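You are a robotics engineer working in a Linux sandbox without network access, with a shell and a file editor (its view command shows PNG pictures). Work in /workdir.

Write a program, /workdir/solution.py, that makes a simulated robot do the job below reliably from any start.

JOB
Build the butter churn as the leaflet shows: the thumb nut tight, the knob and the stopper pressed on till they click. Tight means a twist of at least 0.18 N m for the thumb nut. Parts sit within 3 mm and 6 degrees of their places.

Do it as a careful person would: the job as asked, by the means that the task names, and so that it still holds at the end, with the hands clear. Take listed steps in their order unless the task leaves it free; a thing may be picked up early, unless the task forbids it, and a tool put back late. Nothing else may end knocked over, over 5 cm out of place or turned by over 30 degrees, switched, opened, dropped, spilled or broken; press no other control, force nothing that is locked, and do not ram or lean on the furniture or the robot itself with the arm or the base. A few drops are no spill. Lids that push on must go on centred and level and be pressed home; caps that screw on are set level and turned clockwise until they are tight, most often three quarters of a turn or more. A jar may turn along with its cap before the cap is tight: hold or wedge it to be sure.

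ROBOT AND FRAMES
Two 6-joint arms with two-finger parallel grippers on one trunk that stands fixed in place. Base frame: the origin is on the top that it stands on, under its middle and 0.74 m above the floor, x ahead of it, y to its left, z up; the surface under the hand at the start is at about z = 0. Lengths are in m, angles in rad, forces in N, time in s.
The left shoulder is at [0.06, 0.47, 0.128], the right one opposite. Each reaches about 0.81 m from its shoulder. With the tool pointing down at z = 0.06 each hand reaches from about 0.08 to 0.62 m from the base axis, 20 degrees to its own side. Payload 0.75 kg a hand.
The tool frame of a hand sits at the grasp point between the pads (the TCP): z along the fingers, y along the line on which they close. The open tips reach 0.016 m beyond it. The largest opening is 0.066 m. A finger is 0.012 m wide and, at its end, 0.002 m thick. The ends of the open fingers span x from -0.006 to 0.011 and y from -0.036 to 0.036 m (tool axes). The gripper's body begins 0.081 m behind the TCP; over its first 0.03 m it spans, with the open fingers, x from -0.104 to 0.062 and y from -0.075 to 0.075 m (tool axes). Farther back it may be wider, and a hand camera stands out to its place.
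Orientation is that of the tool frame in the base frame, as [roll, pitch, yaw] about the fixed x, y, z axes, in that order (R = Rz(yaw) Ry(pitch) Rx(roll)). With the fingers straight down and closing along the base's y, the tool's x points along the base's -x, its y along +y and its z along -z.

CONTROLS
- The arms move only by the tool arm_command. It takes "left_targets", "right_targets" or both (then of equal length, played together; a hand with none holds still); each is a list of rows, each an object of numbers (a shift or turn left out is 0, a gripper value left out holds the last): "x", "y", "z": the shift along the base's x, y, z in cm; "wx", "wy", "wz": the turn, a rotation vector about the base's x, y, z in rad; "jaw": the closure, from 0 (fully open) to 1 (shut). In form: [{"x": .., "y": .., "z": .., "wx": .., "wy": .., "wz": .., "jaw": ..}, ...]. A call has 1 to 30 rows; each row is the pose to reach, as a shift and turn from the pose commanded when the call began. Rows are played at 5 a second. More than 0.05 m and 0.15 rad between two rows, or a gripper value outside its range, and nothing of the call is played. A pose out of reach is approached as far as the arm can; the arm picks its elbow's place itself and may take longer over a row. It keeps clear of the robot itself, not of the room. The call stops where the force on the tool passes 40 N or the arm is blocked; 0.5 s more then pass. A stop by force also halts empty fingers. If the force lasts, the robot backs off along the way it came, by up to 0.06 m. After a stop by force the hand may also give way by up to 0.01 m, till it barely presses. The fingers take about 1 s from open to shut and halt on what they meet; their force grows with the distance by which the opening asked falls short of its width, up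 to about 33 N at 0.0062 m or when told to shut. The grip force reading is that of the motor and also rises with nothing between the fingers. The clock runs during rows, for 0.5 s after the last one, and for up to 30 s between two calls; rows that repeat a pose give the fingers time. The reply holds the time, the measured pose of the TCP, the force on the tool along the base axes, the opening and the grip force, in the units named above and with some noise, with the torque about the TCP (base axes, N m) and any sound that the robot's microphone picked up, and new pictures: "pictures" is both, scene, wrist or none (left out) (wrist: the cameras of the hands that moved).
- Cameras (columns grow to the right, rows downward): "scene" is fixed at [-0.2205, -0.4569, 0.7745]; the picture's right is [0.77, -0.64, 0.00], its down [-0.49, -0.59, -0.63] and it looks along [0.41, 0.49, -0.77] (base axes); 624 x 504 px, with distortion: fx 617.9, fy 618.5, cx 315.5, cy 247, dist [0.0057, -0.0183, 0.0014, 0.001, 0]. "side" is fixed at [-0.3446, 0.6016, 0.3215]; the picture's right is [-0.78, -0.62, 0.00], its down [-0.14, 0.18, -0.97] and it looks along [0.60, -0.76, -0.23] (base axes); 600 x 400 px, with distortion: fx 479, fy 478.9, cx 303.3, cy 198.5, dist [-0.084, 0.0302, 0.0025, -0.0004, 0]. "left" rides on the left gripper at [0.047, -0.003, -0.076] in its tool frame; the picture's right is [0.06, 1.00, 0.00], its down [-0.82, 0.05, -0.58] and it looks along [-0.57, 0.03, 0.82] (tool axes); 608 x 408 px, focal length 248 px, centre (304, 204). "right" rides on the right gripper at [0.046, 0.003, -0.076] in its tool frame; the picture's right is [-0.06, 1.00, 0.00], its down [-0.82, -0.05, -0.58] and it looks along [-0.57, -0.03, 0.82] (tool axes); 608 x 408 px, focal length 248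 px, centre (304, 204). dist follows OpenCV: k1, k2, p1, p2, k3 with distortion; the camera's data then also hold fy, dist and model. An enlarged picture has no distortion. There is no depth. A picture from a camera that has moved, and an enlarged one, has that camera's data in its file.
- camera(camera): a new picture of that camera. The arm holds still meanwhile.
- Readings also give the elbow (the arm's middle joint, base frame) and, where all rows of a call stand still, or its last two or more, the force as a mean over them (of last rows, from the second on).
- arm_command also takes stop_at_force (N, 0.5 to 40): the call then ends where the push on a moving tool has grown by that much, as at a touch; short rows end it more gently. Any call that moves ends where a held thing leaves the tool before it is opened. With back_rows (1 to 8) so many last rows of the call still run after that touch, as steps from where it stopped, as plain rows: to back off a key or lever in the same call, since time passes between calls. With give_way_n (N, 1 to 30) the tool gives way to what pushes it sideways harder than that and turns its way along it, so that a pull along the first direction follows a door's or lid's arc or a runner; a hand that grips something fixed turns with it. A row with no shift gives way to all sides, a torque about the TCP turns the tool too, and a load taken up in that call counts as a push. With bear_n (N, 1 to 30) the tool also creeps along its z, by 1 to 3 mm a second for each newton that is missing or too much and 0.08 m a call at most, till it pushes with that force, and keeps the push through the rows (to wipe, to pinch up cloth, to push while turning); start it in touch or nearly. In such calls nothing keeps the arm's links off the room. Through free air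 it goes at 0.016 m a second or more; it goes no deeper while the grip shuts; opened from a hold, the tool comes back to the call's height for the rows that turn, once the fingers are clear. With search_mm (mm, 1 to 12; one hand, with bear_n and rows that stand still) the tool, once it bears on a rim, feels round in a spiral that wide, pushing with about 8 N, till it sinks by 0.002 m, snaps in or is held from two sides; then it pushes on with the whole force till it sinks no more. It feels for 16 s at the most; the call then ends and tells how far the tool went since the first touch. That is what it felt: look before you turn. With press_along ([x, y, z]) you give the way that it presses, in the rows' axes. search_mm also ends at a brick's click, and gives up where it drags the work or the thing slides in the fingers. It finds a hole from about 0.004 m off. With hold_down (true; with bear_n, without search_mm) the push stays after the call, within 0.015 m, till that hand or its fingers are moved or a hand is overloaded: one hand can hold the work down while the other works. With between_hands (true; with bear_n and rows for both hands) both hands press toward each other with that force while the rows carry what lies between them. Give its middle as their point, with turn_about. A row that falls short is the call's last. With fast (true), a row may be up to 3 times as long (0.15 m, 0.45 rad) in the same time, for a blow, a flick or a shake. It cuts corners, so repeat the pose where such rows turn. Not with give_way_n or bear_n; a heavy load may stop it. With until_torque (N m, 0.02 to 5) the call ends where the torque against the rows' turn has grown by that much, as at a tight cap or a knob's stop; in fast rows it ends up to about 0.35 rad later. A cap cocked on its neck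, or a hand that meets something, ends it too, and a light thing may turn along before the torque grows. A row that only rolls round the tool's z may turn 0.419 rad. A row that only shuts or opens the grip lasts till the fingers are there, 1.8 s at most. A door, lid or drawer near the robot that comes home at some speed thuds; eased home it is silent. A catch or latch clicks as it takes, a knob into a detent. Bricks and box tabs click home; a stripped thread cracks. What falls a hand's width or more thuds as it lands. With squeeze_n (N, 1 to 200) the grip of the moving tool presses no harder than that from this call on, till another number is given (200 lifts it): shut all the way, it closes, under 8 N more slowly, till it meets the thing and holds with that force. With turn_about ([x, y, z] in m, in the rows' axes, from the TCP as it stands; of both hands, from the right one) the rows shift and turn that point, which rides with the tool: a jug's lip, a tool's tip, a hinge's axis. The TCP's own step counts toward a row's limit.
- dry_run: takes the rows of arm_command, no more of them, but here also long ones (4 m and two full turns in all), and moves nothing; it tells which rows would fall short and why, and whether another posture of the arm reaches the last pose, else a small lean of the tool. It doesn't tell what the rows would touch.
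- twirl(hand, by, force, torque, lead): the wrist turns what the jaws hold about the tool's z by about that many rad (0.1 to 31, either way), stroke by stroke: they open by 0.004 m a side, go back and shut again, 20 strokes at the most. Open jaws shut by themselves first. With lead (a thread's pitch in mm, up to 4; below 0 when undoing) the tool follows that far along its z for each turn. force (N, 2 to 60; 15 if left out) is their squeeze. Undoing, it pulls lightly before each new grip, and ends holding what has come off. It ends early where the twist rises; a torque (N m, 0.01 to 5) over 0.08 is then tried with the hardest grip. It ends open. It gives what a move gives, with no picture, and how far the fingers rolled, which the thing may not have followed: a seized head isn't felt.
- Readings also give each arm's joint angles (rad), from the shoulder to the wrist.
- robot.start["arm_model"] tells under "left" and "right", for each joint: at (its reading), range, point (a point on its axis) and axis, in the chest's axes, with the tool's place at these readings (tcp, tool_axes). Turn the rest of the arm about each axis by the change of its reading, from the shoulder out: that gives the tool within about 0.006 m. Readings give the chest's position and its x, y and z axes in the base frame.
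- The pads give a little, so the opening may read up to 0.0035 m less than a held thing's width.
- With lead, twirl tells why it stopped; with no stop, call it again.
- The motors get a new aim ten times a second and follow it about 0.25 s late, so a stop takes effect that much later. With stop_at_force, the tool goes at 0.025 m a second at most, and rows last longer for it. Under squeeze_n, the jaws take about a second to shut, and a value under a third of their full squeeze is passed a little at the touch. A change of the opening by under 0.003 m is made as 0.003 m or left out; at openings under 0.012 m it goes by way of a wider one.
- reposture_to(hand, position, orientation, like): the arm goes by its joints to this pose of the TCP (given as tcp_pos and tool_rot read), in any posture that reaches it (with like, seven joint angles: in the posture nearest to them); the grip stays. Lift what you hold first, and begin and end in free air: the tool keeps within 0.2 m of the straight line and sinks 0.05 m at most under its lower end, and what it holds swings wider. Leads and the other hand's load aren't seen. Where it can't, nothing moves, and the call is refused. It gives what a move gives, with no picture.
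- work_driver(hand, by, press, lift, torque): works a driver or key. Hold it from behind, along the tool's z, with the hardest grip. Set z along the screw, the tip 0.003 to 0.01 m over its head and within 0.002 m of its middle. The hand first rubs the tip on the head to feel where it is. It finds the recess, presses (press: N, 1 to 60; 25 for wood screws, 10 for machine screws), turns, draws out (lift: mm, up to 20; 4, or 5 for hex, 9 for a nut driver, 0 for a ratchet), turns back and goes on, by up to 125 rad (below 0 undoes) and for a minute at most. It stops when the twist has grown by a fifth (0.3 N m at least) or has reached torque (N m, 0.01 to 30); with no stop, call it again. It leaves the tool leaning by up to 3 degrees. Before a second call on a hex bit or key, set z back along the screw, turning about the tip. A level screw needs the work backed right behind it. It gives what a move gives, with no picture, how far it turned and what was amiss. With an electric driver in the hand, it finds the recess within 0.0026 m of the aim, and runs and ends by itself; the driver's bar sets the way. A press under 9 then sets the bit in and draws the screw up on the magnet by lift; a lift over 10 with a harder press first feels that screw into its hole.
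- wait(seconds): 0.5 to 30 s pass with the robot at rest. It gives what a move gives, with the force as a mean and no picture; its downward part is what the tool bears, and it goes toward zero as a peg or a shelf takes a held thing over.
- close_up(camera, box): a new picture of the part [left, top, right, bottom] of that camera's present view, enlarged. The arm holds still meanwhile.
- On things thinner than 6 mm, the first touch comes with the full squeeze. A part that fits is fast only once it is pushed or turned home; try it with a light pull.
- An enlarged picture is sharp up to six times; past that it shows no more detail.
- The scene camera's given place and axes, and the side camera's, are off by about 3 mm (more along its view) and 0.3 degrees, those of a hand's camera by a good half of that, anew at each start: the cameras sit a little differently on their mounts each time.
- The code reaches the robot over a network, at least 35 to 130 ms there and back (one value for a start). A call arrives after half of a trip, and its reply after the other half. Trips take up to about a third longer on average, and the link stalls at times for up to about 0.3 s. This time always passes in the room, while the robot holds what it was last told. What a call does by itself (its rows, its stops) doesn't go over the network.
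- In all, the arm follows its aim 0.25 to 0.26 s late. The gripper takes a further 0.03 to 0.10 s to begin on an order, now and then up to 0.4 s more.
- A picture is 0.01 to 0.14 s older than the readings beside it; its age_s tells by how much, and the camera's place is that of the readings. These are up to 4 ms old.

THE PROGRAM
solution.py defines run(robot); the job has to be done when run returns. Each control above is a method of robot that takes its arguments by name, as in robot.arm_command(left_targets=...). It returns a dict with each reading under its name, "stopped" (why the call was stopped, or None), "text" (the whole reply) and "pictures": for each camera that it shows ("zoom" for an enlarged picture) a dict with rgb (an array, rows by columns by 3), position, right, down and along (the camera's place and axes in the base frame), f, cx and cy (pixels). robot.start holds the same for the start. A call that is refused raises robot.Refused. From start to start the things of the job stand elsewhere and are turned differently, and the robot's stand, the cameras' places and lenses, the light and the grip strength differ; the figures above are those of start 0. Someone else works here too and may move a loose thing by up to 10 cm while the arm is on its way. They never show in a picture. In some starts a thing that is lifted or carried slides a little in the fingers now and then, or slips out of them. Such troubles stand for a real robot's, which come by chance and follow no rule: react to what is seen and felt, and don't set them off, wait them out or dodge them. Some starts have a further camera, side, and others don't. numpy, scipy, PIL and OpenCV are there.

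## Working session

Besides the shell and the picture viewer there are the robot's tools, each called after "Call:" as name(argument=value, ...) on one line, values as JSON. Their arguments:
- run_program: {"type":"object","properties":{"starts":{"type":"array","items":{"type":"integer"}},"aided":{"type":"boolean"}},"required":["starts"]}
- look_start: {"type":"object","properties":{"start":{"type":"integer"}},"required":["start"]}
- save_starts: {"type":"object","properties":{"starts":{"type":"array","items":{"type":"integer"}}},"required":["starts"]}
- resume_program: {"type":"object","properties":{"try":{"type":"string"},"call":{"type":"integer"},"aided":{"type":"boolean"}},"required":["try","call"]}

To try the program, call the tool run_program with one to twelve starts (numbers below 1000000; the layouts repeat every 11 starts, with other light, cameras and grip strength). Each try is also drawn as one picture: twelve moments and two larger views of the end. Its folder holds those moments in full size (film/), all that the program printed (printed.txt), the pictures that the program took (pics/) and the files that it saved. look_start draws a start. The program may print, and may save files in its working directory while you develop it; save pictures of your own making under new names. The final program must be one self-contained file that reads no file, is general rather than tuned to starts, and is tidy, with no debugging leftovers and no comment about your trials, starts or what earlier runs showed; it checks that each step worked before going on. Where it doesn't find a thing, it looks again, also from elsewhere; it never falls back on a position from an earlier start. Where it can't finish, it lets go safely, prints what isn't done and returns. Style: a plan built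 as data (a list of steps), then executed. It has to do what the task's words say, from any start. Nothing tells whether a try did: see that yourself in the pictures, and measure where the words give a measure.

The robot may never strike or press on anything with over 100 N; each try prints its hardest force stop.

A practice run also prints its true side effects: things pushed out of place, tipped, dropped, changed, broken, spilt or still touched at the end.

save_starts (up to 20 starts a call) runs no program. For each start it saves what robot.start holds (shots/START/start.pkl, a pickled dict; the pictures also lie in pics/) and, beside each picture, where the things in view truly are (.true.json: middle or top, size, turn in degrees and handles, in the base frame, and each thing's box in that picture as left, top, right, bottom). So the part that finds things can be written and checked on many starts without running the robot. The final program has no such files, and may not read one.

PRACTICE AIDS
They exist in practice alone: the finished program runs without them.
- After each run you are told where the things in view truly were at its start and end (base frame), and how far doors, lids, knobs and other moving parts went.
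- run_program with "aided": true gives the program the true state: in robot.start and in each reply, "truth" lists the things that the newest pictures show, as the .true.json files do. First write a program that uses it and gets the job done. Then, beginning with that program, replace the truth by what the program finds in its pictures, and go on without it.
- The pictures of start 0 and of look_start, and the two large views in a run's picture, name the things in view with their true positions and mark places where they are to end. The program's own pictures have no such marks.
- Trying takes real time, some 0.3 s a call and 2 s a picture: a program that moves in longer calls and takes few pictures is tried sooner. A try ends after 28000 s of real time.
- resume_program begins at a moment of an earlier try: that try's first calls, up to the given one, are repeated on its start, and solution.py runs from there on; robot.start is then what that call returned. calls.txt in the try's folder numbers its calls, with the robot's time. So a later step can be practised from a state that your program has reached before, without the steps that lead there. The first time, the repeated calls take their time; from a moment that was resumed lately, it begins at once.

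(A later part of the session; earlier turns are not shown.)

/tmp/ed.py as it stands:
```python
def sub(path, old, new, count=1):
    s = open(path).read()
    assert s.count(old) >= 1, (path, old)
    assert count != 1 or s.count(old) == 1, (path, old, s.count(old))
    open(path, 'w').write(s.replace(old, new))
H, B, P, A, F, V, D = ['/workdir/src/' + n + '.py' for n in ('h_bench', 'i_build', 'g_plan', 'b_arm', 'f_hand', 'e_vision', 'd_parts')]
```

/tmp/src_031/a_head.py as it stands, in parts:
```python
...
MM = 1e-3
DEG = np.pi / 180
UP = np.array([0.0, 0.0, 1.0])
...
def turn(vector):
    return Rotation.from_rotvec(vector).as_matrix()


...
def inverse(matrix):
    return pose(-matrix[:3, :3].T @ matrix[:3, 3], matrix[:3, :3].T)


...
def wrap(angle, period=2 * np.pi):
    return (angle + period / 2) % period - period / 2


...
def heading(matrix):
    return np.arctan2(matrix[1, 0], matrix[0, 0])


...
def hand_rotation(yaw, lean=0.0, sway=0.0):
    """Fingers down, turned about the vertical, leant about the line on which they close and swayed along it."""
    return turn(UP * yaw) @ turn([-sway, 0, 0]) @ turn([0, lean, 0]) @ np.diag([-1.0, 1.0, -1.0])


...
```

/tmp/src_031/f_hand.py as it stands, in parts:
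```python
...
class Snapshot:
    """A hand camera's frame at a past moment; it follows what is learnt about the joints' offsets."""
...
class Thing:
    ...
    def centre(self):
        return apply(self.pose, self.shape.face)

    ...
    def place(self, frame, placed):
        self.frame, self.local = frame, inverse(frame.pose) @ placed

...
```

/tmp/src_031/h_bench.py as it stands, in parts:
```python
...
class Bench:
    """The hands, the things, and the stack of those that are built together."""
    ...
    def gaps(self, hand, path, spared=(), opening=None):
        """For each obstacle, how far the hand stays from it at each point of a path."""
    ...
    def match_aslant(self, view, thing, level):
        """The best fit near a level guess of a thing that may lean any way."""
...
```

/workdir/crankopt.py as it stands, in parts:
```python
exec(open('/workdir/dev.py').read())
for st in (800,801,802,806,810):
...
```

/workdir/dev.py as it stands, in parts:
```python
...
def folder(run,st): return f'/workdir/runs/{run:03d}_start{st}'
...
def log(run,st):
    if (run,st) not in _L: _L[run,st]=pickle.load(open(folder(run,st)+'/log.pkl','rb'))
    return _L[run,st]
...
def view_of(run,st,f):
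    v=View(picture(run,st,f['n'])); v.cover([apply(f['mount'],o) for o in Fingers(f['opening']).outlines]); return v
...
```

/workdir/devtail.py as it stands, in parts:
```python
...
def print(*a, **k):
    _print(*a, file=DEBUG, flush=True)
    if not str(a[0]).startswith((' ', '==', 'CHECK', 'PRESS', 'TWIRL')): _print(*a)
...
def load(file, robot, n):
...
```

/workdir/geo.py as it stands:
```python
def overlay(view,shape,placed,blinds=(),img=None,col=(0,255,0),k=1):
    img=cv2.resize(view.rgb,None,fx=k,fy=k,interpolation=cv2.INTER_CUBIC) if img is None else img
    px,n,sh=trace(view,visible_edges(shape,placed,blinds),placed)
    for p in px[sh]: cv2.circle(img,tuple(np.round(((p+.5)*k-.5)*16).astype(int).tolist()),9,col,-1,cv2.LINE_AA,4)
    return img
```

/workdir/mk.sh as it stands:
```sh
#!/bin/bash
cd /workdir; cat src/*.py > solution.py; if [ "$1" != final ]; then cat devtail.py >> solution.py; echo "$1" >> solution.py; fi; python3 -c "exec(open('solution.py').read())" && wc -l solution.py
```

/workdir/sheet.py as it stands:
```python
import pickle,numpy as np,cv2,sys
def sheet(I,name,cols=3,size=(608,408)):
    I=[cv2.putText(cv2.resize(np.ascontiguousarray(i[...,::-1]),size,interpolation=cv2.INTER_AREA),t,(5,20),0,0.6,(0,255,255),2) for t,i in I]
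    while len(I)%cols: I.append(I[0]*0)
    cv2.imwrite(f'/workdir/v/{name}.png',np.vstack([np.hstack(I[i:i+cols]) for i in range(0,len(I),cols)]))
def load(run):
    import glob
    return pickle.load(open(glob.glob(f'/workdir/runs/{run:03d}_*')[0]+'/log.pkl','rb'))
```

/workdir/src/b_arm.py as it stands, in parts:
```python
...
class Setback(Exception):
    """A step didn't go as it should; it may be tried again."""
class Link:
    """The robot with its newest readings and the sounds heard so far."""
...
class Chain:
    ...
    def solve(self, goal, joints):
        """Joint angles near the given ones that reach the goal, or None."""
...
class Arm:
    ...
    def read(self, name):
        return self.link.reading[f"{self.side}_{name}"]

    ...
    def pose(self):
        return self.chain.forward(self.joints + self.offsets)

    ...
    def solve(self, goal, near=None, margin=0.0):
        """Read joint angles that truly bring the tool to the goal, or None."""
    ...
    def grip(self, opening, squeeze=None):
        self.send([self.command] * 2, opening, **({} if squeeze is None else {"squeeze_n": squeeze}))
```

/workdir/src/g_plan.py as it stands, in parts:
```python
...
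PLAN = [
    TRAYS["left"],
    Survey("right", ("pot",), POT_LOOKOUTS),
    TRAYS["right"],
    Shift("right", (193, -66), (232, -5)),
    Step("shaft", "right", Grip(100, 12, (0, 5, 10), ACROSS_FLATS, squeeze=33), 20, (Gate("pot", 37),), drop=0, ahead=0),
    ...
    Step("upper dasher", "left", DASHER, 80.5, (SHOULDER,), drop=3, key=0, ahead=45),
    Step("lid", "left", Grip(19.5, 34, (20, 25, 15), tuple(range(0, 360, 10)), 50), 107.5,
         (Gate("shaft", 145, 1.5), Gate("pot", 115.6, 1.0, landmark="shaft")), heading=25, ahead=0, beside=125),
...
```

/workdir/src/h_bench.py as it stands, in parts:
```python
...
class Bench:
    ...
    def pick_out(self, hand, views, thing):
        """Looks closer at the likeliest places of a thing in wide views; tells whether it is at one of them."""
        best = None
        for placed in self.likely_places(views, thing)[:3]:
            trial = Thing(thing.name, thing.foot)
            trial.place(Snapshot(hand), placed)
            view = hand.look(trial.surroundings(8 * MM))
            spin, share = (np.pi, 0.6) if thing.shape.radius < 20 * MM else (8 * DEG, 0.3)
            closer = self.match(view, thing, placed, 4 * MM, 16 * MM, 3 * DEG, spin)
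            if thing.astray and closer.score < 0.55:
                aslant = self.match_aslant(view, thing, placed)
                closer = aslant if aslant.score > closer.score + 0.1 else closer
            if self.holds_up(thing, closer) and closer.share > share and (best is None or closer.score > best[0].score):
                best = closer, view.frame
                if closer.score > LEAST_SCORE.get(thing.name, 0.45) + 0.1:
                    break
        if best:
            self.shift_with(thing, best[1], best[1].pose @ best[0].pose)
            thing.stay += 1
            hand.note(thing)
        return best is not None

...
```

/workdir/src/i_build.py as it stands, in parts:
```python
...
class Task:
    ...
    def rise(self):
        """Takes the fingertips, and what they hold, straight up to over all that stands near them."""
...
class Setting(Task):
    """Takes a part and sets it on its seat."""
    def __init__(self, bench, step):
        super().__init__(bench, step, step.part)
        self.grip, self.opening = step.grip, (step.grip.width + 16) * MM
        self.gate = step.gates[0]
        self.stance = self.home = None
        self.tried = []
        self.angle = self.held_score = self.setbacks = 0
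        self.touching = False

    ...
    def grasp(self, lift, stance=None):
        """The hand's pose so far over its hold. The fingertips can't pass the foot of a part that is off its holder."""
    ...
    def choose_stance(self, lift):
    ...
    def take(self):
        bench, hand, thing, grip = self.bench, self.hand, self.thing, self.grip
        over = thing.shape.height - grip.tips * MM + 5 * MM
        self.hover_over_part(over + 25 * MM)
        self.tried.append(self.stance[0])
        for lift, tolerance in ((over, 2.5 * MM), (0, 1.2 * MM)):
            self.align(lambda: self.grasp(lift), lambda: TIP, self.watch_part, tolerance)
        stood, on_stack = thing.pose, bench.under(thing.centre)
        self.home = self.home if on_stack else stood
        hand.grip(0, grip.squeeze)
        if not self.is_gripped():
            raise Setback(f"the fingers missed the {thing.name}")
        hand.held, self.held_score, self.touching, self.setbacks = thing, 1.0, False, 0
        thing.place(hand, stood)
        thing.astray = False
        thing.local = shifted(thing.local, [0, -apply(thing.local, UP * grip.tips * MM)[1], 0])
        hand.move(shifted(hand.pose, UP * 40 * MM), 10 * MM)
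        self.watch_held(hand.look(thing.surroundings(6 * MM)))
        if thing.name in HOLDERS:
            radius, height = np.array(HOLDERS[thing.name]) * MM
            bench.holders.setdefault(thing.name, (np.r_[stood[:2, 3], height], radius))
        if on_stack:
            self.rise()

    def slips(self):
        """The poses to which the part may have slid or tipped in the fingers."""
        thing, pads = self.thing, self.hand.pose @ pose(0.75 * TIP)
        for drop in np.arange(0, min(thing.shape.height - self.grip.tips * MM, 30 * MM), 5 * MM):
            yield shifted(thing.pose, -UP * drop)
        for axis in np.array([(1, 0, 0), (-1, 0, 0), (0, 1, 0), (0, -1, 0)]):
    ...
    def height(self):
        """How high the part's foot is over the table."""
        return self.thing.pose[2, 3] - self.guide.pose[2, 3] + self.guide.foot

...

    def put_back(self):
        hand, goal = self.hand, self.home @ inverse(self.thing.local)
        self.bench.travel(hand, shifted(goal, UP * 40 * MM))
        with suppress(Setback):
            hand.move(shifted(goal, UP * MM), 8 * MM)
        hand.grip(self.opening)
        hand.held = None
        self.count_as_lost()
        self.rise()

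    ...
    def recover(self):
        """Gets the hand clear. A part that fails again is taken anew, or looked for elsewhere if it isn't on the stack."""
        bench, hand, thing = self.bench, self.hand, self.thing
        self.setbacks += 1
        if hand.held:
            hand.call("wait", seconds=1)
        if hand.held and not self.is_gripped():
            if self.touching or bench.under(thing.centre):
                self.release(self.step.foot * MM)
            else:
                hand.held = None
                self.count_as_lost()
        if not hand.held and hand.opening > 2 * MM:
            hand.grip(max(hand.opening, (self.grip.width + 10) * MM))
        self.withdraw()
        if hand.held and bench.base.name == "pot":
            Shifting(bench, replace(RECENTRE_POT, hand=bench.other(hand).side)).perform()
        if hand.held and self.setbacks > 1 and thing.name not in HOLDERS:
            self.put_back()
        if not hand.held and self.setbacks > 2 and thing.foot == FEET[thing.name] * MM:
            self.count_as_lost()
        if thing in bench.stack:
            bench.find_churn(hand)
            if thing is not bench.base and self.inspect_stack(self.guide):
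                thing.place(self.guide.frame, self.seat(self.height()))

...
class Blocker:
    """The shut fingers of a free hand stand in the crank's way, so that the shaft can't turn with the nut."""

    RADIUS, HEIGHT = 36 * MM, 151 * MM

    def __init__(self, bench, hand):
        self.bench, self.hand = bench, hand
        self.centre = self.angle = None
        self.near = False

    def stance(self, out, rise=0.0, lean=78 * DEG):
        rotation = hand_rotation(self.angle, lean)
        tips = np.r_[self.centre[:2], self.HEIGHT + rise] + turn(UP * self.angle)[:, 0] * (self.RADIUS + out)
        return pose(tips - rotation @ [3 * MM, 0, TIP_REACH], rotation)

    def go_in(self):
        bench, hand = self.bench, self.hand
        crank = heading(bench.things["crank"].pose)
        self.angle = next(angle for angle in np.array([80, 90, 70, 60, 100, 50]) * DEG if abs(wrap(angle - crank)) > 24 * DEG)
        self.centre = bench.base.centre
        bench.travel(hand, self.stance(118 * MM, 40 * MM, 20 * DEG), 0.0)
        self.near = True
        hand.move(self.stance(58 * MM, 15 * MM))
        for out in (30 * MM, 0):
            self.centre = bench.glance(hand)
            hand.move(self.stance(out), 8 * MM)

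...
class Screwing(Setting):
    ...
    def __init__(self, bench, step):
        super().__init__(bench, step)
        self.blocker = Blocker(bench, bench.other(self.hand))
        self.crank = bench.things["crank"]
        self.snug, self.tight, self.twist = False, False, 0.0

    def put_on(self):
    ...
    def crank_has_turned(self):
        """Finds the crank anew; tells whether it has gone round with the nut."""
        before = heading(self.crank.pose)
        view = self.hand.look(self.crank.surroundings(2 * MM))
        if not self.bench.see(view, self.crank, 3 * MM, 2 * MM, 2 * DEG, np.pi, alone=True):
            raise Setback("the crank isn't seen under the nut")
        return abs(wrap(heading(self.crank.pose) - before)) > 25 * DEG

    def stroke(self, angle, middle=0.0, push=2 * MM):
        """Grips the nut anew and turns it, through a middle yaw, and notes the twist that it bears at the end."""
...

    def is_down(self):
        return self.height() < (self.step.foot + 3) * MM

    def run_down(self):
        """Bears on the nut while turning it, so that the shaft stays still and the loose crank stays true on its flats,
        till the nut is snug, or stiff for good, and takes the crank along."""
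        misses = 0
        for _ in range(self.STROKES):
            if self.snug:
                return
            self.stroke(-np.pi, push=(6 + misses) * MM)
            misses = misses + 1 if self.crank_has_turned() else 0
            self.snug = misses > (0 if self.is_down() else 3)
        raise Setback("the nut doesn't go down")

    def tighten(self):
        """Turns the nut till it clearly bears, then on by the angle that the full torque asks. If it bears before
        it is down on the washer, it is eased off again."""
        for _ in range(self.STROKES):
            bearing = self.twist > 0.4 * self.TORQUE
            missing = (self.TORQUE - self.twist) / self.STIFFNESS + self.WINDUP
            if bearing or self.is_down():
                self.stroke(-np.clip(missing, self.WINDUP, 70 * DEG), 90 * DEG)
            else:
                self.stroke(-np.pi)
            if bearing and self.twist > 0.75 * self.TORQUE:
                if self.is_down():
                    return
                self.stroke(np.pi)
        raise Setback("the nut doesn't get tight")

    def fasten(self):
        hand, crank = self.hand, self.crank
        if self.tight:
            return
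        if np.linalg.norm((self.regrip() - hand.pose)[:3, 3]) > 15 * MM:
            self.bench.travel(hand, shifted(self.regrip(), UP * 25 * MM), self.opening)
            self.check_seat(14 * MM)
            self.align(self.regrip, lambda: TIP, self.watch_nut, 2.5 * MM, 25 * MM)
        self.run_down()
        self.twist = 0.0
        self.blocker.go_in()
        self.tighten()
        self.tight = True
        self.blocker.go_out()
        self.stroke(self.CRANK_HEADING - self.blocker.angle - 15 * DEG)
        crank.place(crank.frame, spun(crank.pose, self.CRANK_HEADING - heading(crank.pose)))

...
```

```bash
cd /workdir && grep -n -B12 -A12 "SETBACK nut" runs/035_start1300/debug.txt | cut -c1-260; python3 - <<'EOF'
import pickle
L=pickle.load(open('/workdir/runs/035_start1300/log.pkl','rb'))['log']
for e in L:
    if 652<=e['n']<=657: print(e['n'],e['name'],e['r']['text'][:300].replace('\n',' | '))
EOF
```

```text
703-TWIRL -0.02 yaw -90 h 161.6 z 179.9 L [0.1986, 0.3151, 0.2604] [('nut', [0.199, -0.043, 0.168], 47.0), ('crank', [0.176, -0.054, 0.155], -154.0), ('shaft', [0.2, -0.042, 0.097], -155.0)] seen -159
704-     #646 crank s3 0.62/101 d [-1.  -0.3 -0.2] err [ 1 -3  2] tilt 2/2.8 yaw -4
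705-    dip -2.0 -> -4.8 dq [    0   -12     2    -1    -2 -3137]
706-     #648 lid s8 0.61/306 d [-0.9  0.5  0. ] err [ 2 -4 -2] tilt 0/0.4 yaw 2
707-     #648 nut s3 0.75/261 d [-0.3 -0.1 -0.2] err [ 2 -5  0] tilt 1/0.7
708-    trim [-0.5 -0.6] -> [-0.5 -0.6] in 0
709-     #650 lid s8 0.62/306 d [ 0.3 -0.2  0.1] err [ 2 -4 -2] tilt 0/0.4 yaw 2
710-     #650 nut s3 0.76/261 d [ 0.  -0.  -0.1] err [ 3 -5  0] tilt 1/0.8
711-   align tol 1.5 miss [ 0.2 -0.9] above -0.7 rot [-0.   0.3 -0. ]
712-    dip 6.0 -> 0.2 dq [-1 -1  3  1 -3 -1]
713-TWIRL 0.02 yaw -90 h 161.3 z 180.2 L [0.1986, 0.3151, 0.2604] [('nut', [0.198, -0.042, 0.167], -133.0), ('crank', [0.175, -0.052, 0.156], -158.0), ('shaft', [0.2, -0.042, 0.097], -158.0)] seen -162
714-     #655 crank s3 0.68/237 d [0.5 0.3 0.5] err [ 2 -4  3] tilt 1/4.8 yaw 0
715:SETBACK nut #657: the left arm fell short: out of reach
716-    dip 0.0 -> 0.2 dq [    9     1     0   -18    -4 -1564]
717-     #667 lid s4 0.69/372 d [-0.5 -0.  -1.2] err [ 3 -4 -2] tilt 0/0.3 yaw -1
718-     #668 lid s25 0.67/371 d [0.  0.  0.1] err [ 3 -4 -2] tilt 0/0.1 yaw 2
719-     #668 lid s2 0.67/371 d [-0.  0. -0.] err [ 3 -4 -2] tilt 0/0.1 yaw 2
720-     #669 shaft s3 0.62/58 d [0.2 1.5 0. ] err [ 3 -4 -1] tilt 1/0.2 yaw -4
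721-     #670 lid s25 0.66/379 d [-0.  -0.1 -0. ] err [ 3 -4 -2] tilt 0/0.2 yaw 2
722-     #670 lid s2 0.66/379 d [-0.  0. -0.] err [ 3 -4 -2] tilt 0/0.2 yaw 2
723-     #671 crank s3 0.71/155 d [-0.2  1.1  0.6] err [ 3 -4  0] tilt 1/0.8 yaw -1
724-== nut #671 t 1046.8 offsets [ 0.   0.   0.2 -1.9  0.1  1.2]
725-     #675 nut s8 0.78/259 d [-0.7  0.2 -0.1] err [ 2 -5  0] tilt 1/1.3
726-CHECK nut [-0.7  0.2  1.3]
727-    dip 1.6 -> 1.1 dq [ 0 -1  5 -1 -7  1]
652 arm_command clock: 1018.4 | left_tcp_pos: [0.1986, 0.3151, 0.2604] | left_tool_rot: [3.119, -0.213, -3.07] | left_contact_force: [-0.2, 0.9, -0.3] | left_wrist_torque: [0.02, 0.02, -0.01] | left_grip_width: 0.066 | left_grip_force: 0.0 | left_joint angles: [0.71, -0.393, 0.0, 1.871, 0.14, 1.829, 0.805] | left_elbow: [0.0149, 0
653 arm_command clock: 1024.8 | left_tcp_pos: [0.1986, 0.3151, 0.2604] | left_tool_rot: [3.119, -0.213, -3.07] | left_contact_force: [-0.3, -0.2, 0.6] | left_wrist_torque: [-0.01, -0.01, -0.02] | left_grip_width: 0.066 | left_grip_force: 0.0 | left_joint angles: [0.71, -0.393, 0.0, 1.871, 0.14, 1.829, 0.805] | left_elbow: [0.0149,
654 arm_command clock: 1026.5 | left_tcp_pos: [0.1986, 0.3151, 0.2604] | left_tool_rot: [3.119, -0.213, -3.07] | left_contact_force: [-0.5, -0.1, 0.4] | left_mean force: [-0.16, -0.01, 0.07] | left_wrist_torque: [-0.02, 0.0, 0.0] | left_grip_width: 0.066 | left_grip_force: 0.1 | left_joint angles: [0.71, -0.393, 0.0, 1.871, 0.14, 
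655 close_up 1.47 times; it has an f, cx and cy of its own
656 dry_run every row is in reach
657 arm_command clock: 1032.8 | left_tcp_pos: [0.1739, 0.1276, 0.191] | left_tool_rot: [-3.042, -0.274, -1.409] | left_contact_force: [-0.6, 3.4, 1.7] | left_wrist_torque: [0.28, 0.12, 0.02] | left_grip_width: 0.0 | left_grip_force: 22.9 | left_joint angles: [1.286, -0.166, 0.0, 1.909, -0.073, 1.115, 3.056] | left_elbow: [0.0631, 
```

```bash
cd /workdir && python3 - <<'EOF'
import pickle,glob,re
L=pickle.load(open('/workdir/runs/035_start1300/log.pkl','rb'))['log']
for e in L:
    if e['n']==657: print(e['r']['text'][-700:]); print(len(e['kw']['left_targets']))
for d in sorted(glob.glob('runs/035_start*')):
    L=pickle.load(open(d+'/log.pkl','rb'))['log']
    Q=[(e['n'],e['r']['left_joint angles']) for e in L if e['step']=='nut' and 'left_targets' in e['kw'] and 'left_joint angles' in e['r']]
    print(d[-4:],[ (q[0],q[6]) for n,q in Q][:9])
import pickle
s=pickle.load(open('shots/0/start.pkl','rb')); print(s['arm_model']['left']['range'])
EOF
sed -n '/^def hand_rotation/,/^def /p' src/a_head.py
```

```text
6, 0.0, 1.909, -0.073, 1.115, 3.056]
left_elbow: [0.0631, 0.4608, 0.4339]
left hand out of reach, approached as far as the arm can: row 20 (row 20: joint 6 at its end (1 is at the shoulder); short by 0.003 m and 0.017 rad)
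right_tcp_pos: [0.1948, -0.0428, 0.1819]
right_tool_rot: [-3.124, 0.005, 1.59]
right_contact_force: [-0.3, -1.6, -0.4]
right_wrist_torque: [0.1, -0.07, -0.02]
right_grip_width: 0.0452
right_grip_force: 0.2
right_joint angles: [1.258, 0.318, 0.0, 1.297, 0.014, 1.538, 2.808]
right_elbow: [0.1059, -0.327, 0.395]
left joints allow a turn about the tool's z of: [6.109, 0.0]
chest position: [-0.0002, -0.0001, 0.128]
chest axes: [[1.0, 0.0, 0.0], [0.0, 1.0, 0.0], [0.0, 0.0, 1.0]]
20
1300 [(1.286, 3.056), (0.754, 0.838), (1.232, 3.019), (1.182, 0.293), (1.211, 0.241), (1.232, 0.243), (1.171, 0.304), (1.241, 3.028), (0.738, 0.815)]
1301 [(1.059, 2.447), (0.843, 0.799), (0.944, 0.691), (1.004, 0.696), (0.869, 0.806), (1.035, 2.41), (0.7, 0.761)]
1302 [(1.077, 2.431), (0.862, 0.763), (0.942, 0.648), (1.012, 0.653), (0.878, 0.761), (1.042, 2.374), (0.693, 0.712)]
1303 [(1.042, 2.363), (0.822, 0.744), (0.869, 0.668), (0.935, 0.688), (0.796, 0.77), (0.965, 2.272), (0.705, 0.705)]
1304 [(1.066, 2.466), (0.853, 0.796), (0.911, 0.726), (0.981, 0.73), (0.834, 0.82), (1.012, 2.398), (0.695, 0.764)]
1305 [(1.077, 2.391), (0.866, 0.712), (0.897, 0.653), (0.967, 0.67), (0.833, 0.759), (0.995, 2.314), (0.702, 0.689)]
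1306 [(1.044, 2.382), (0.819, 0.759), (0.92, 0.646), (0.977, 0.674), (0.845, 0.744), (1.014, 2.332), (0.709, 0.719)]
1307 [(1.066, 2.421), (0.84, 0.747), (0.96, 0.658), (1.021, 0.667), (0.876, 0.757), (1.047, 2.403), (0.688, 0.712)]
1308 [(1.098, 2.395), (0.878, 0.693), (0.967, 0.59), (1.026, 0.602), (0.887, 0.705), (1.051, 2.337), (0.681, 0.648)]
1309 [(1.025, 2.443), (0.794, 0.834), (0.833, 0.756), (0.915, 0.764), (0.763, 0.86), (0.946, 2.353), (0.707, 0.81)]
1310 [(1.038, 2.334), (0.796, 0.688), (0.885, 0.599), (0.956, 0.62), (0.803, 0.709), (0.984, 2.26), (0.693, 0.654)]
1311 [(1.056, 2.463), (0.834, 0.812), (0.915, 0.702), (0.981, 0.738), (0.843, 0.815), (1.012, 2.409), (0.702, 0.78)]
[[-3.05433, 3.05433], [-1.81514, 1.22173], [0.0, 0.0], [0.03491, 3.10669], [-3.05433, 3.05433], [-1.8326, 2.19911], [-3.05433, 3.05433]]
def hand_rotation(yaw, lean=0.0, sway=0.0):
    """Fingers down, turned about the vertical, leant about the line on which they close and swayed along it."""
    return turn(UP * yaw) @ turn([-sway, 0, 0]) @ turn([0, lean, 0]) @ np.diag([-1.0, 1.0, -1.0])


def yaw_of(tool):
```

```bash
cd /workdir && cat > /tmp/e4.py <<'EOF'
exec(open('/tmp/ed.py').read())
sub(B, '''    RADIUS, HEIGHT = 36 * MM, 151 * MM

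    def __init__(self, bench, hand):
        self.bench, self.hand = bench, hand
        self.centre = self.angle = None
        self.near = False

    def stance(self, out, rise=0.0, lean=78 * DEG):
        rotation = hand_rotation(self.angle, lean)
        tips = np.r_[self.centre[:2], self.HEIGHT + rise] + turn(UP * self.angle)[:, 0] * (self.RADIUS + out)
''', '''    ANGLE, RADIUS, HEIGHT = 80 * DEG, 36 * MM, 151 * MM

    def __init__(self, bench, hand):
        self.bench, self.hand = bench, hand
        self.centre, self.near = None, False

    def has_room(self):
        return abs(wrap(heading(self.bench.things["crank"].pose) - self.ANGLE)) > 30 * DEG

    def stance(self, out, rise=0.0, lean=78 * DEG):
        rotation = hand_rotation(self.ANGLE, lean)
        tips = np.r_[self.centre[:2], self.HEIGHT + rise] + turn(UP * self.ANGLE)[:, 0] * (self.RADIUS + out)
''')
sub(B, '''        crank = heading(bench.things["crank"].pose)
        self.angle = next(angle for angle in np.array([80, 90, 70, 60, 100, 50]) * DEG if abs(wrap(angle - crank)) > 24 * DEG)
''', '')
sub(B, "self.blocker.angle", "Blocker.ANGLE")
sub(B, '''        self.snug, self.tight, self.twist = False, False, 0.0
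''', '''        self.tight, self.twist = False, 0.0
''')
sub(B, '''    def is_down(self):
        return self.height() < (self.step.foot + 3) * MM
''', '''    def is_down(self, leeway=3 * MM):
        return self.height() < self.step.foot * MM + leeway
''')
sub(B, '''        misses = 0
        for _ in range(self.STROKES):
            if self.snug:
                return
            self.stroke(-np.pi, push=(6 + misses) * MM)
            misses = misses + 1 if self.crank_has_turned() else 0
            self.snug = misses > (0 if self.is_down() else 3)
        raise Setback("the nut doesn't go down")
''', '''        along = 0
        for _ in range(self.STROKES):
            self.stroke(-np.pi, push=(6 + along) * MM)
            along = along + 1 if self.crank_has_turned() else 0
            if along > (0 if self.is_down(1.7 * MM) else 2) and self.blocker.has_room():
                return
        raise Setback("the nut doesn't go down")
''')
sub(B, '''        it is down on the washer, it is eased off again."""
        for _ in range(self.STROKES):
''', '''        it is down on the washer, it is eased off again."""
        self.twist = 0.0
        for _ in range(self.STROKES):
''')
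sub(B, '''        self.run_down()
        self.twist = 0.0
''', '''        self.run_down()
''')
sub(B, "            if bearing or self.is_down():", "            if bearing or self.is_down(2.2 * MM):")
EOF
python3 /tmp/e4.py; for s in 1208 1211; do echo "## $s"; grep -E "^==|SETBACK|DROP|stance" runs/030_start$s/debug.txt | grep -A14 "== lid" | head -16 | cut -c1-150; done; echo; grep -E "^==|SETBACK|DROP|stance| nut " runs/030_start1205/debug.txt | grep -A40 "== nut" | head -50 | cut -c1-150; cat exp_inject.py
```

```text
## 1208
== lid #217 t 274.7 offsets [-0.   0.2 -0.1  0.7  1.1 -1.4]
DROP lid 245 from [194.  79. 211.] to ([0.192, 0.058, 0.029], 2)
SETBACK lid #245: let fall
== lid #247 t 314.3 offsets [-0.   0.2 -0.1  0.8  1.1 -1.3]
== survey left #248
   stance [140.  20.   0.] place yaw 80
== bush #315 t 406.1 offsets [ 0.   0.1 -0.1  3.5 -3.4 -0.3]
   stance [ 0. 18.  0.] place yaw 1
== stopper #365 t 465.9 offsets [-0.   0.2 -0.1  0.9  1.  -1.1]
SETBACK stopper #382: no pose of the left hand suits the stopper
== stopper #385 t 488.9 offsets [-0.   0.2 -0.1  0.9  1.  -1.1]
SETBACK stopper #386: no pose of the left hand suits the stopper
== stopper #393 t 498.6 offsets [-0.   0.2 -0.1  0.9  1.  -1.1]
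== survey left #394
SETBACK stopper #417: no pose of the left hand suits the stopper
== stopper #420 t 528.2 offsets [-0.   0.2 -0.1  0.9  1.  -1.1]
## 1211
== lid #242 t 311.3 offsets [-0.   0.3 -0.2 -0.4  1.5  2.6]
DROP lid 268 from [201.  78. 185.] to ([0.211, 0.052, 0.026], 4)
SETBACK lid #268: let fall
== lid #270 t 348.8 offsets [-0.   0.3 -0.2 -0.4  1.5  2.7]
== survey left #271
   stance [140.  20.   0.] place yaw 82
== bush #331 t 429.0 offsets [ 0.   0.3  0.1  3.8 -1.5  4.6]
   stance [ 0. 18.  0.] place yaw 2
== stopper #373 t 479.2 offsets [-0.   0.3 -0.2 -0.4  1.5  2.7]
SETBACK stopper #423: no pose of the left hand suits the stopper
== stopper #426 t 506.3 offsets [-0.   0.3 -0.3 -0.4  1.5  2.7]
SETBACK stopper #461: no pose of the left hand suits the stopper
== stopper #468 t 521.1 offsets [-0.   0.3 -0.3 -0.4  1.5  2.7]
== survey left #469
SETBACK stopper #487: no pose of the left hand suits the stopper
== stopper #490 t 542.7 offsets [-0.   0.3 -0.3 -0.4  1.5  2.7]

== nut #537 t 654.7 offsets [-0.   0.4 -0.1 -4.5 -0.1 -2.2]
     #543 nut s20 0.79/271 d [-0.1 -0.3 -1.5] err [ 4 -7  0] tilt 0/0.1
     #543 nut s2 0.79/270 d [ 0. -0. -0.] err [ 4 -7  0] tilt 0/0.1
     #545 nut s5 0.84/265 d [-0.   0.3 -0.1] err [ 4 -6  0] tilt 0/0.1
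     #549 nut s5 0.84/261 d [ 0.1  0.  -0.2] err [ 4 -6 -1] tilt 0/0.0
     #552 held nut s2 0.81/217 d [-0.2 -0.1  0.5] err [ 4 -7  1] tilt 1/0.6
     #552 held nut s6 0.81/216 d [-0.2 -0.1  0.6] err [ 4 -7  1] tilt 1/0.5
     #552 held nut s6 0.81/216 d [-0.2 -0.1  5.6] err [ 4 -7  1] tilt 1/0.5
     #552 held nut s6 0.81/216 d [-0.7 -0.6  0.7] err [ 4 -7  1] tilt 1/0.4
     #552 held nut s6 0.81/216 d [0.3 0.5 0.7] err [ 4 -7  1] tilt 1/0.7
     #552 held nut s6 0.81/215 d [-0.8  0.4  0.7] err [ 4 -7  1] tilt 1/0.5
     #552 held nut s6 0.82/216 d [ 0.4 -0.6  0.6] err [ 4 -7  1] tilt 1/0.6
DROP nut 560 from [ 167. -160.  193.] to ([0.169, -0.173, 0.014], 21)
SETBACK nut #560: let fall
== nut #563 t 687.0 offsets [-0.   0.4 -0.  -4.5 -0.1 -2.2]
== survey right #564
     #568 nut s4 0.60/265 d [ 0.  -0.3  0.6] err [ 8 -9 -5] tilt 21/9.9
     #574 nut s20 0.25/271 NO d [1.2 0.5 0.5] err [ 9 -8 -4] tilt 21/11.6
     #574 nut s8 0.30/270 NO d [-1.2  0.9  3.8] err [ 7 -8 -1] tilt 21/10.2
== survey right #574
     #578 nut s4 0.62/265 d [-0.8 -1.   3.3] err [ 8 -9 -4] tilt 21/10.4
     #584 nut s20 0.29/269 NO d [-1.   1.   3.3] err [ 7 -8 -1] tilt 21/9.3
     #584 nut s8 0.29/271 NO d [-1.2  0.6  3.2] err [ 7 -8 -1] tilt 21/11.9
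== survey right #584
     #588 nut s4 0.59/265 d [-0.1 -0.8  0.3] err [ 8 -9 -4] tilt 21/10.3
     #594 nut s20 0.27/269 NO d [ 0.7 -0.2  1.8] err [ 9 -9 -2] tilt 21/13.8
     #594 nut s8 0.30/269 NO d [-0.6  0.3  3.3] err [ 7 -8 -1] tilt 21/12.5
SETBACK nut #594: the nut isn't found
== nut #598 t 712.3 offsets [-0.   0.4 -0.  -4.5 -0.1 -2.2]
== survey right #599
     #603 nut s4 0.59/262 d [-0.5 -0.8  2.3] err [ 8 -9 -4] tilt 21/10.4
     #609 nut s20 0.27/271 NO d [1.1 0.  0.3] err [ 9 -9 -4] tilt 21/12.1
     #609 nut s8 0.29/269 NO d [-1.   0.4  3. ] err [ 7 -8 -1] tilt 21/11.9
== survey right #609
     #613 nut s4 0.60/262 d [-0.3 -0.5  1.7] err [ 8 -9 -5] tilt 21/10.1
     #619 nut s20 0.26/269 NO d [0.9 0.4 0.8] err [ 9 -8 -4] tilt 21/11.6
     #619 nut s8 0.30/270 NO d [-1.5  0.8  3.9] err [ 7 -8 -1] tilt 21/10.9
== survey right #619
     #623 nut s4 0.59/263 d [-0.6 -0.7  2.6] err [ 8 -9 -4] tilt 21/10.3
     #629 nut s20 0.26/271 NO d [1.1 0.2 0.8] err [ 9 -8 -3] tilt 21/12.5
     #629 nut s8 0.28/271 NO d [-0.9  0.8  3.3] err [ 7 -8 -1] tilt 21/11.5
SETBACK nut #629: the nut isn't found
== nut #633 t 738.1 offsets [-0.   0.3 -0.  -4.5 -0.1 -2.2]
== survey right #634
     #638 nut s4 0.61/263 d [-0.6 -0.8  2.2] err [ 8 -9 -5] tilt 21/10.3
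     #644 nut s20 0.26/270 NO d [ 0.6 -0.2  1.4] err [ 9 -9 -3] tilt 21/12.3
     #644 nut s8 0.28/269 NO d [-1.5  0.5  3.9] err [ 7 -8 -1] tilt 21/11.2
== survey right #644
     #648 nut s4 0.59/263 d [-0.5 -0.6  1.3] err [ 8 -9 -5] tilt 21/10.3
     #654 nut s20 0.27/269 NO d [ 0.2 -0.4  2.3] err [ 8 -9 -2] tilt 21/14.0
import random
class Skip(Exception): pass
DROPPED, RNG = set(), random.Random()
CHANCE = {"shaft": 0, "lid": 0.4, "bush": 0.25, "crank": 0.4, "lower dasher": 0.45, "upper dasher": 0.5, "spacer": 0.2, "stopper": 0.4, "washer": 0.7, "nut": 0.6, "knob": 0.2}
_hover, _carry = Setting.hover_over_stack, carry_out
def _hovered(s):
    bench, hand, thing = s.bench, s.hand, s.thing
    if thing.name not in DROPPED:
        DROPPED.add(thing.name)
        if RNG.random() < CHANCE[thing.name]:
            s.gate, s.touching = s.step.gates[0], False; s.choose_angle()
            path = bench.route(hand, s.stand_off(s.angle), None)[:29]
            k = RNG.randrange(len(path) // 4, len(path) - 1)
            rows = hand.rows(np.array(path[:k + 2]) + hand.band[:, 0])
            for r in rows[k:]: r["jaw"] = float(1 - (s.grip.width + 14) * MM / WIDEST)
            hand.call("arm_command", **{f"{hand.side}_targets": rows}); hand.forget_command(); hand.call("wait", seconds=1.5); hand.grip(0)
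            at, found = hand.chain.forward(path[k])[:3, 3], []
            for cam in ("scene", hand.side):
                bench.link.call("camera", camera=cam); found += NOW["truth"].get(thing.name.split()[-1], [])
            if thing.name.endswith("dasher"):
                other = bench.things["lower dasher" if thing.name[0] == "u" else "upper dasher"]
                if other.frame: found = [t for t in found if np.linalg.norm(np.array(t["centre"]) - apply(other.pose, UP * 0.012)) > 0.016]
            t = found[0] if found else None
            print("DROP", thing.name, NOW["n"], "from", np.round(at * 1e3), "to", t and (t["centre"], t["tilt"]))
            if t and t["tilt"] > 40 and not (t["tilt"] > 140 and thing.name in ("washer", "spacer")):
                hand.held = thing.frame = None; bench.holders["x" + thing.name] = (np.r_[t["centre"][:2], 0.03], 0.03)
                raise Skip(thing.name)
            raise Setback("let fall")
    _hover(s)
def _carried(task):
    try: return _carry(task)
    except Skip as e:
        print("SKIP", e)
        if str(e) in ("lid", "bush", "crank", "lower dasher"): return e
        side = task.hand.side; TRAYS[side] = replace(TRAYS[side], parts=tuple(p for p in TRAYS[side].parts if p != str(e)))
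        if str(e) == "spacer": DROPPED.add("upper dasher"); STEP("upper dasher", foot=66.5, drop=17)
        if str(e) == "washer": STEP("nut", foot=157)
def STEP(part, **kw):
    step = next(p for p in PLAN if getattr(p, "part", "") == part)
    for k, v in kw.items(): object.__setattr__(step, k, v)
Setting.hover_over_stack, carry_out = _hovered, _carried
Task.TRIES = 5
def experiment(robot):
    RNG.seed(int(np.abs(robot.start["pictures"]["scene"]["position"]).sum() * 1e7))
    _run(robot)
RESUME = experiment
```

```bash
cd /workdir && cat > /tmp/e5.py <<'EOF'
exec(open('/tmp/ed.py').read())
sub(P, "tuple(range(0, 360, 10)), 50)", "tuple(range(-70, 81, 10)), 50)")
sub(H, "            if thing.astray and closer.score < 0.55:", "            if thing.astray:")
EOF
python3 /tmp/e5.py; ./mk.sh ""; cat dev.py | head -40; grep -h "stance" runs/035_start13*/debug.txt | awk 'NR%11==5' | tr '\n' ';'
```

```text
2168 solution.py
import pickle,glob,time,sys,json,os
for f in sorted(glob.glob('/workdir/src/*.py'))+['/workdir/geo.py']: exec(compile(open(f).read(),f,'exec'))
from sheet import sheet
np.set_printoptions(suppress=True,linewidth=200,precision=3)
I4=np.eye(4)
def folder(run,st): return f'/workdir/runs/{run:03d}_start{st}'
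_L={}
def log(run,st):
    if (run,st) not in _L: _L[run,st]=pickle.load(open(folder(run,st)+'/log.pkl','rb'))
    return _L[run,st]
def picture(run,st,n,cam=None):
    files=sorted([f for f in glob.glob(folder(run,st)+'/pics/*.png') if '/000_' not in f],key=lambda f:int(f.split('/')[-1].split('_')[0]))
    f=files[[e['n'] for e in log(run,st)['log'] if e['name'] in('camera','close_up')].index(n)]
    return dict(json.load(open(f[:-3]+'json')),rgb=cv2.imread(f)[...,::-1].copy())
def view_of(run,st,f):
    v=View(picture(run,st,f['n'])); v.cover([apply(f['mount'],o) for o in Fingers(f['opening']).outlines]); return v
def shape_of(f): return SHAPES[f['name'].split()[-1]]
def blinds_of(f): return [(SHAPES[b[0]],b[1],b[2] if len(b)>2 else None) for b in f['blinds']]
def shown(run,st,n,k=1,draw=True):
    fs={f['name']:f for f in log(run,st)['fits'] if f['n']==n and f['count']}; img=None
    for f,col in zip(fs.values(),((0,255,0),(255,0,255),(0,255,255))):
        if draw: img=overlay(view_of(run,st,f),shape_of(f),f['pose'],blinds_of(f),img,col,k)
    return (f'{st}#{n} '+' '.join(f"{a[:7]} {f['score']:.2f}" for a,f in fs.items()), picture(run,st,n)['rgb'] if img is None else img)
   stance [50. 20.  0.] place yaw 81;   stance [60. 20.  0.] place yaw 79;   stance [50. 20.  0.] place yaw 68;   stance [50. 20.  0.] place yaw 80;   stance [50. 20.  0.] place yaw 80;   stance [50. 20.  0.] place yaw 81;   stance [60. 20.  0.] place yaw 73;   stance [50. 20.  0.] place yaw 68;   stance [50. 20.  0.] place yaw 65;   stance [50. 20.  0.] place yaw 80;   stance [50. 20.  0.] place yaw 81;   stance [50. 20.  0.] place yaw 82;
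```

```bash
cd /workdir && cat > /tmp/t_lid.py <<'EOF'
import os; os.chdir('/tmp')
exec(open('/workdir/dev.py').read().replace("from sheet import sheet",""))
exec(open('/workdir/devtail.py').read()); print=_print
Bench.match=_match; Link.call=lambda s,name,**k: dict(text="every row is in reach")
class R:
    Refused=Exception
for st,n in ((1208,247),(1211,270)):
    L=log(30,st); r=R(); r.start=[e for e in L['log'] if e['n']==n][0]['r']
    b=load(open(folder(30,st)+f'/state_lid_{n}.pkl','rb'),r,n)
    f=[f for f in L['fits'] if f['name']=='lid' and f['n']>n and f['score']>.4][0]
    lid=b.things['lid']; h=b.hands['left']; h.held=None; lid.place(Snapshot(h),f['cam']@f['pose'])
    t=Setting(b,next(p for p in PLAN if getattr(p,'part','')=='lid')); t.tried=[50*DEG]
    print(st,'lid',lid.centre,heading(lid.pose)/DEG,'pot',b.things['pot'].centre)
    over=lid.shape.height-t.grip.tips*MM+30*MM
    for yaw in range(-180,180,10):
        out=[]
        for lean in (20,25,15,5,0):
            goals=[t.grasp(x,(yaw*DEG,lean*DEG,0)) for x in (over,0)]; path=[h.solve(g,margin=.02) for g in goals]
            out.append('--' if any(p is None for p in path) else f"{b.gaps(h,path,[lid],t.opening).min()/MM:.0f}")
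        print(yaw,out,end='; ')
    print()
    try: t.choose_stance(over); print('chosen',np.array(t.stance)/DEG)
    except Setback as e: print(e)
# nut aslant
L=log(30,1205); f=[f for f in L['fits'] if f['n']==568][0]
r=R(); r.start=[e for e in L['log'] if e['n']==563][0]['r']; b=load(open(folder(30,1205)+'/state_nut_563.pkl','rb'),r,563)
v=view_of(30,1205,f); h=b.hands['right']; h.held=None; h.joints=f['joints']; v.frame=Snapshot(h); nut=b.things['nut']
a=b.match_aslant(v,nut,v.frame.pose@f['guess']); print('level',f['score'],'aslant',a.score,a.share,np.arccos((v.frame.pose@a.pose)[2,2])/DEG)
EOF
python3 /tmp/t_lid.py
```

```text
Traceback (most recent call last):
  File "/tmp/t_lid.py", line 9, in <module>
    b=load(open(folder(30,st)+f'/state_lid_{n}.pkl','rb'),r,n)
           ~~~~^^^^^^^^^^^^^^^^^^^^^^^^^^^^^^^^^^^^^^^^^^
FileNotFoundError: [Errno 2] No such file or directory: '/workdir/runs/030_start1208/state_lid_247.pkl'
```

```bash
cd /workdir && sed -i 's/(1208,247),(1211,270)/(1208,248),(1211,271)/; s/563/564/g' /tmp/t_lid.py && python3 /tmp/t_lid.py
```

```text
1208 lid [0.187 0.057 0.028] -100.95980335490201 pot [ 0.192 -0.052  0.117]
-180 ['25', '31', '18', '5', '0']; -170 ['25', '33', '18', '4', '0']; -160 ['25', '33', '18', '4', '0']; -150 ['--', '--', '--', '--', '--']; -140 ['--', '--', '--', '6', '1']; -130 ['--', '--', '--', '8', '2']; -120 ['--', '--', '--', '--', '-3']; -110 ['--', '--', '--', '--', '-9']; -100 ['--', '--', '--', '--', '-14']; -90 ['--', '--', '--', '--', '-19']; -80 ['--', '--', '--', '--', '-22']; -70 ['--', '--', '--', '--', '-23']; -60 ['--', '--', '--', '--', '-23']; -50 ['--', '--', '--', '--', '-21']; -40 ['--', '--', '--', '--', '-18']; -30 ['--', '--', '--', '--', '-13']; -20 ['--', '--', '--', '--', '-7']; -10 ['--',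 '--', '--', '--', '-1']; 0 ['--', '--', '--', '-6', '-2']; 10 ['--', '--', '--', '-20', '-11']; 20 ['-26', '--', '-21', '-17', '-9']; 30 ['-26', '-37', '-16', '-3', '1']; 40 ['-28', '-37', '-22', '-9', '-3']; 50 ['-33', '-38', '-27', '-15', '-9']; 60 ['-35', '-39', '-30', '-20', '-14']; 70 ['-34', '-36', '-31', '-23', '-19']; 80 ['-31', '-32', '-29', '-25', '-22']; 90 ['-26', '-25', '-26', '-25', '-23']; 100 ['-19', '-17', '-20', '-23', '-23']; 110 ['-11', '-8', '-14', '-19', '-21']; 120 ['-2', '0', '-7', '-14', '-18']; 130 ['5', '7', '1', '-8', '-13']; 140 ['11', '15', '8', '-2', '-7']; 150 ['18', '19', '15', '5', '-1']; 160 ['22', '23', '19', '7', '2']; 170 ['25', '27', '18', '6', '0']; 
no pose of the left hand suits the lid
1211 lid [0.208 0.052 0.025] -104.93356955244705 pot [ 0.227 -0.064  0.117]
-180 ['30', '34', '22', '7', '-0']; -170 ['30', '34', '22', '6', '-2']; -160 ['30', '36', '21', '5', '-2']; -150 ['30', '38', '21', '5', '-2']; -140 ['30', '38', '--', '--', '--']; -130 ['30', '--', '22', '7', '0']; -120 ['--', '--', '--', '10', '3']; -110 ['--', '--', '--', '11', '5']; -100 ['--', '--', '--', '5', '-1']; -90 ['--', '--', '--', '-2', '-6']; -80 ['--', '--', '--', '-7', '-10']; -70 ['--', '--', '--', '-12', '-13']; -60 ['--', '--', '--', '-15', '-15']; -50 ['--', '--', '--', '-17', '-15']; -40 ['--', '--', '--', '-17', '-13']; -30 ['--', '--', '--', '-15', '-10']; -20 ['--', '--', '--', '-11', '-5']; -10 ['--', '--', '--', '-6', '-0']; 0 ['--', '--', '--', '-1', '6']; 10 ['-29', '--', '-19', '-0', '6']; 20 ['-29', '-40', '-24', '-11', '-2']; 30 ['-29', '-40', '-23', '-11', '-2']; 40 ['-29', '-40', '-19', '-0', '7']; 50 ['-29', '-39', '-19', '-1', '5']; 60 ['-24', '-30', '-19', '-7', '-1']; 70 ['-26', '-31', '-22', '-11', '-6']; 80 ['-26', '-29', '-23', '-15',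 '-10']; 90 ['-23', '-24', '-22', '-17', '-13']; 100 ['-18', '-18', '-18', '-17', '-15']; 110 ['-12', '-10', '-13', '-15', '-15']; 120 ['-4', '-1', '-7', '-12', '-13']; 130 ['4', '7', '0', '-7', '-10']; 140 ['12', '14', '8', '-1', '-6']; 150 ['18', '21', '15', '5', '-0']; 160 ['25', '26', '22', '12', '6']; 170 ['30', '30', '23', '10', '3']; 
no pose of the left hand suits the lid
level 0.6042312119379901 aslant 0.7843010462665767 1.0 20.539207263208574
```

```bash
cd /workdir && cat > /tmp/e6.py <<'EOF'
exec(open('/tmp/ed.py').read())
sub(P, "tuple(range(-70, 81, 10)), 50)", "tuple(range(0, 360, 10)), 50)")
sub(B, '''        self.stance = self.home = None
        self.tried = []
''', '''        self.stance = None
        self.tried, self.homes = [], []
''')
sub(B, '''        self.home = self.home if on_stack else stood
''', '''        if not on_stack:
            self.homes.append(stood)
''')
sub(B, '''        if on_stack:
            self.rise()

''', '''        if on_stack:
            self.rise()
        if grip.facing is not None and abs(wrap(self.stance[0] - grip.facing * DEG)) > 45 * DEG and len(self.homes) > 1:
            self.put_back(self.homes[0])
            self.tried.clear()
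            raise Setback(f"the {thing.name} has to be taken another way round")

''')
sub(B, '''    def put_back(self):
        hand, goal = self.hand, self.home @ inverse(self.thing.local)
''', '''    def put_back(self, home):
        hand, goal = self.hand, home @ inverse(self.thing.local)
''')
s=open(B).read(); print(s.count("self.put_back()")); open(B,'w').write(s.replace("self.put_back()","self.put_back(self.homes[-1])"))
EOF
python3 /tmp/e6.py; grep -n "home" src/i_build.py; sed -i 's/^CHANCE = .*/CHANCE = {"shaft": 0, "lid": 0.7, "bush": 0.15, "crank": 0.4, "lower dasher": 0.15, "upper dasher": 0.2, "spacer": 0.15, "stopper": 0.3, "washer": 0.5, "nut": 0.6, "knob": 0.3}/' exp_inject.py; ./mk.sh "$(cat exp_inject.py)"
```

```text
2
134:        self.tried, self.homes = [], []
206:            self.homes.append(stood)
221:        if grip.facing is not None and abs(wrap(self.stance[0] - grip.facing * DEG)) > 45 * DEG and len(self.homes) > 1:
222:            self.put_back(self.homes[0])
435:    def put_back(self, home):
436:        hand, goal = self.hand, home @ inverse(self.thing.local)
466:            self.put_back(self.homes[-1])
478:            self.put_back(self.homes[-1])
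482:    """Sets a part into its fit and presses it home with the shut fingers."""
2218 solution.py
```

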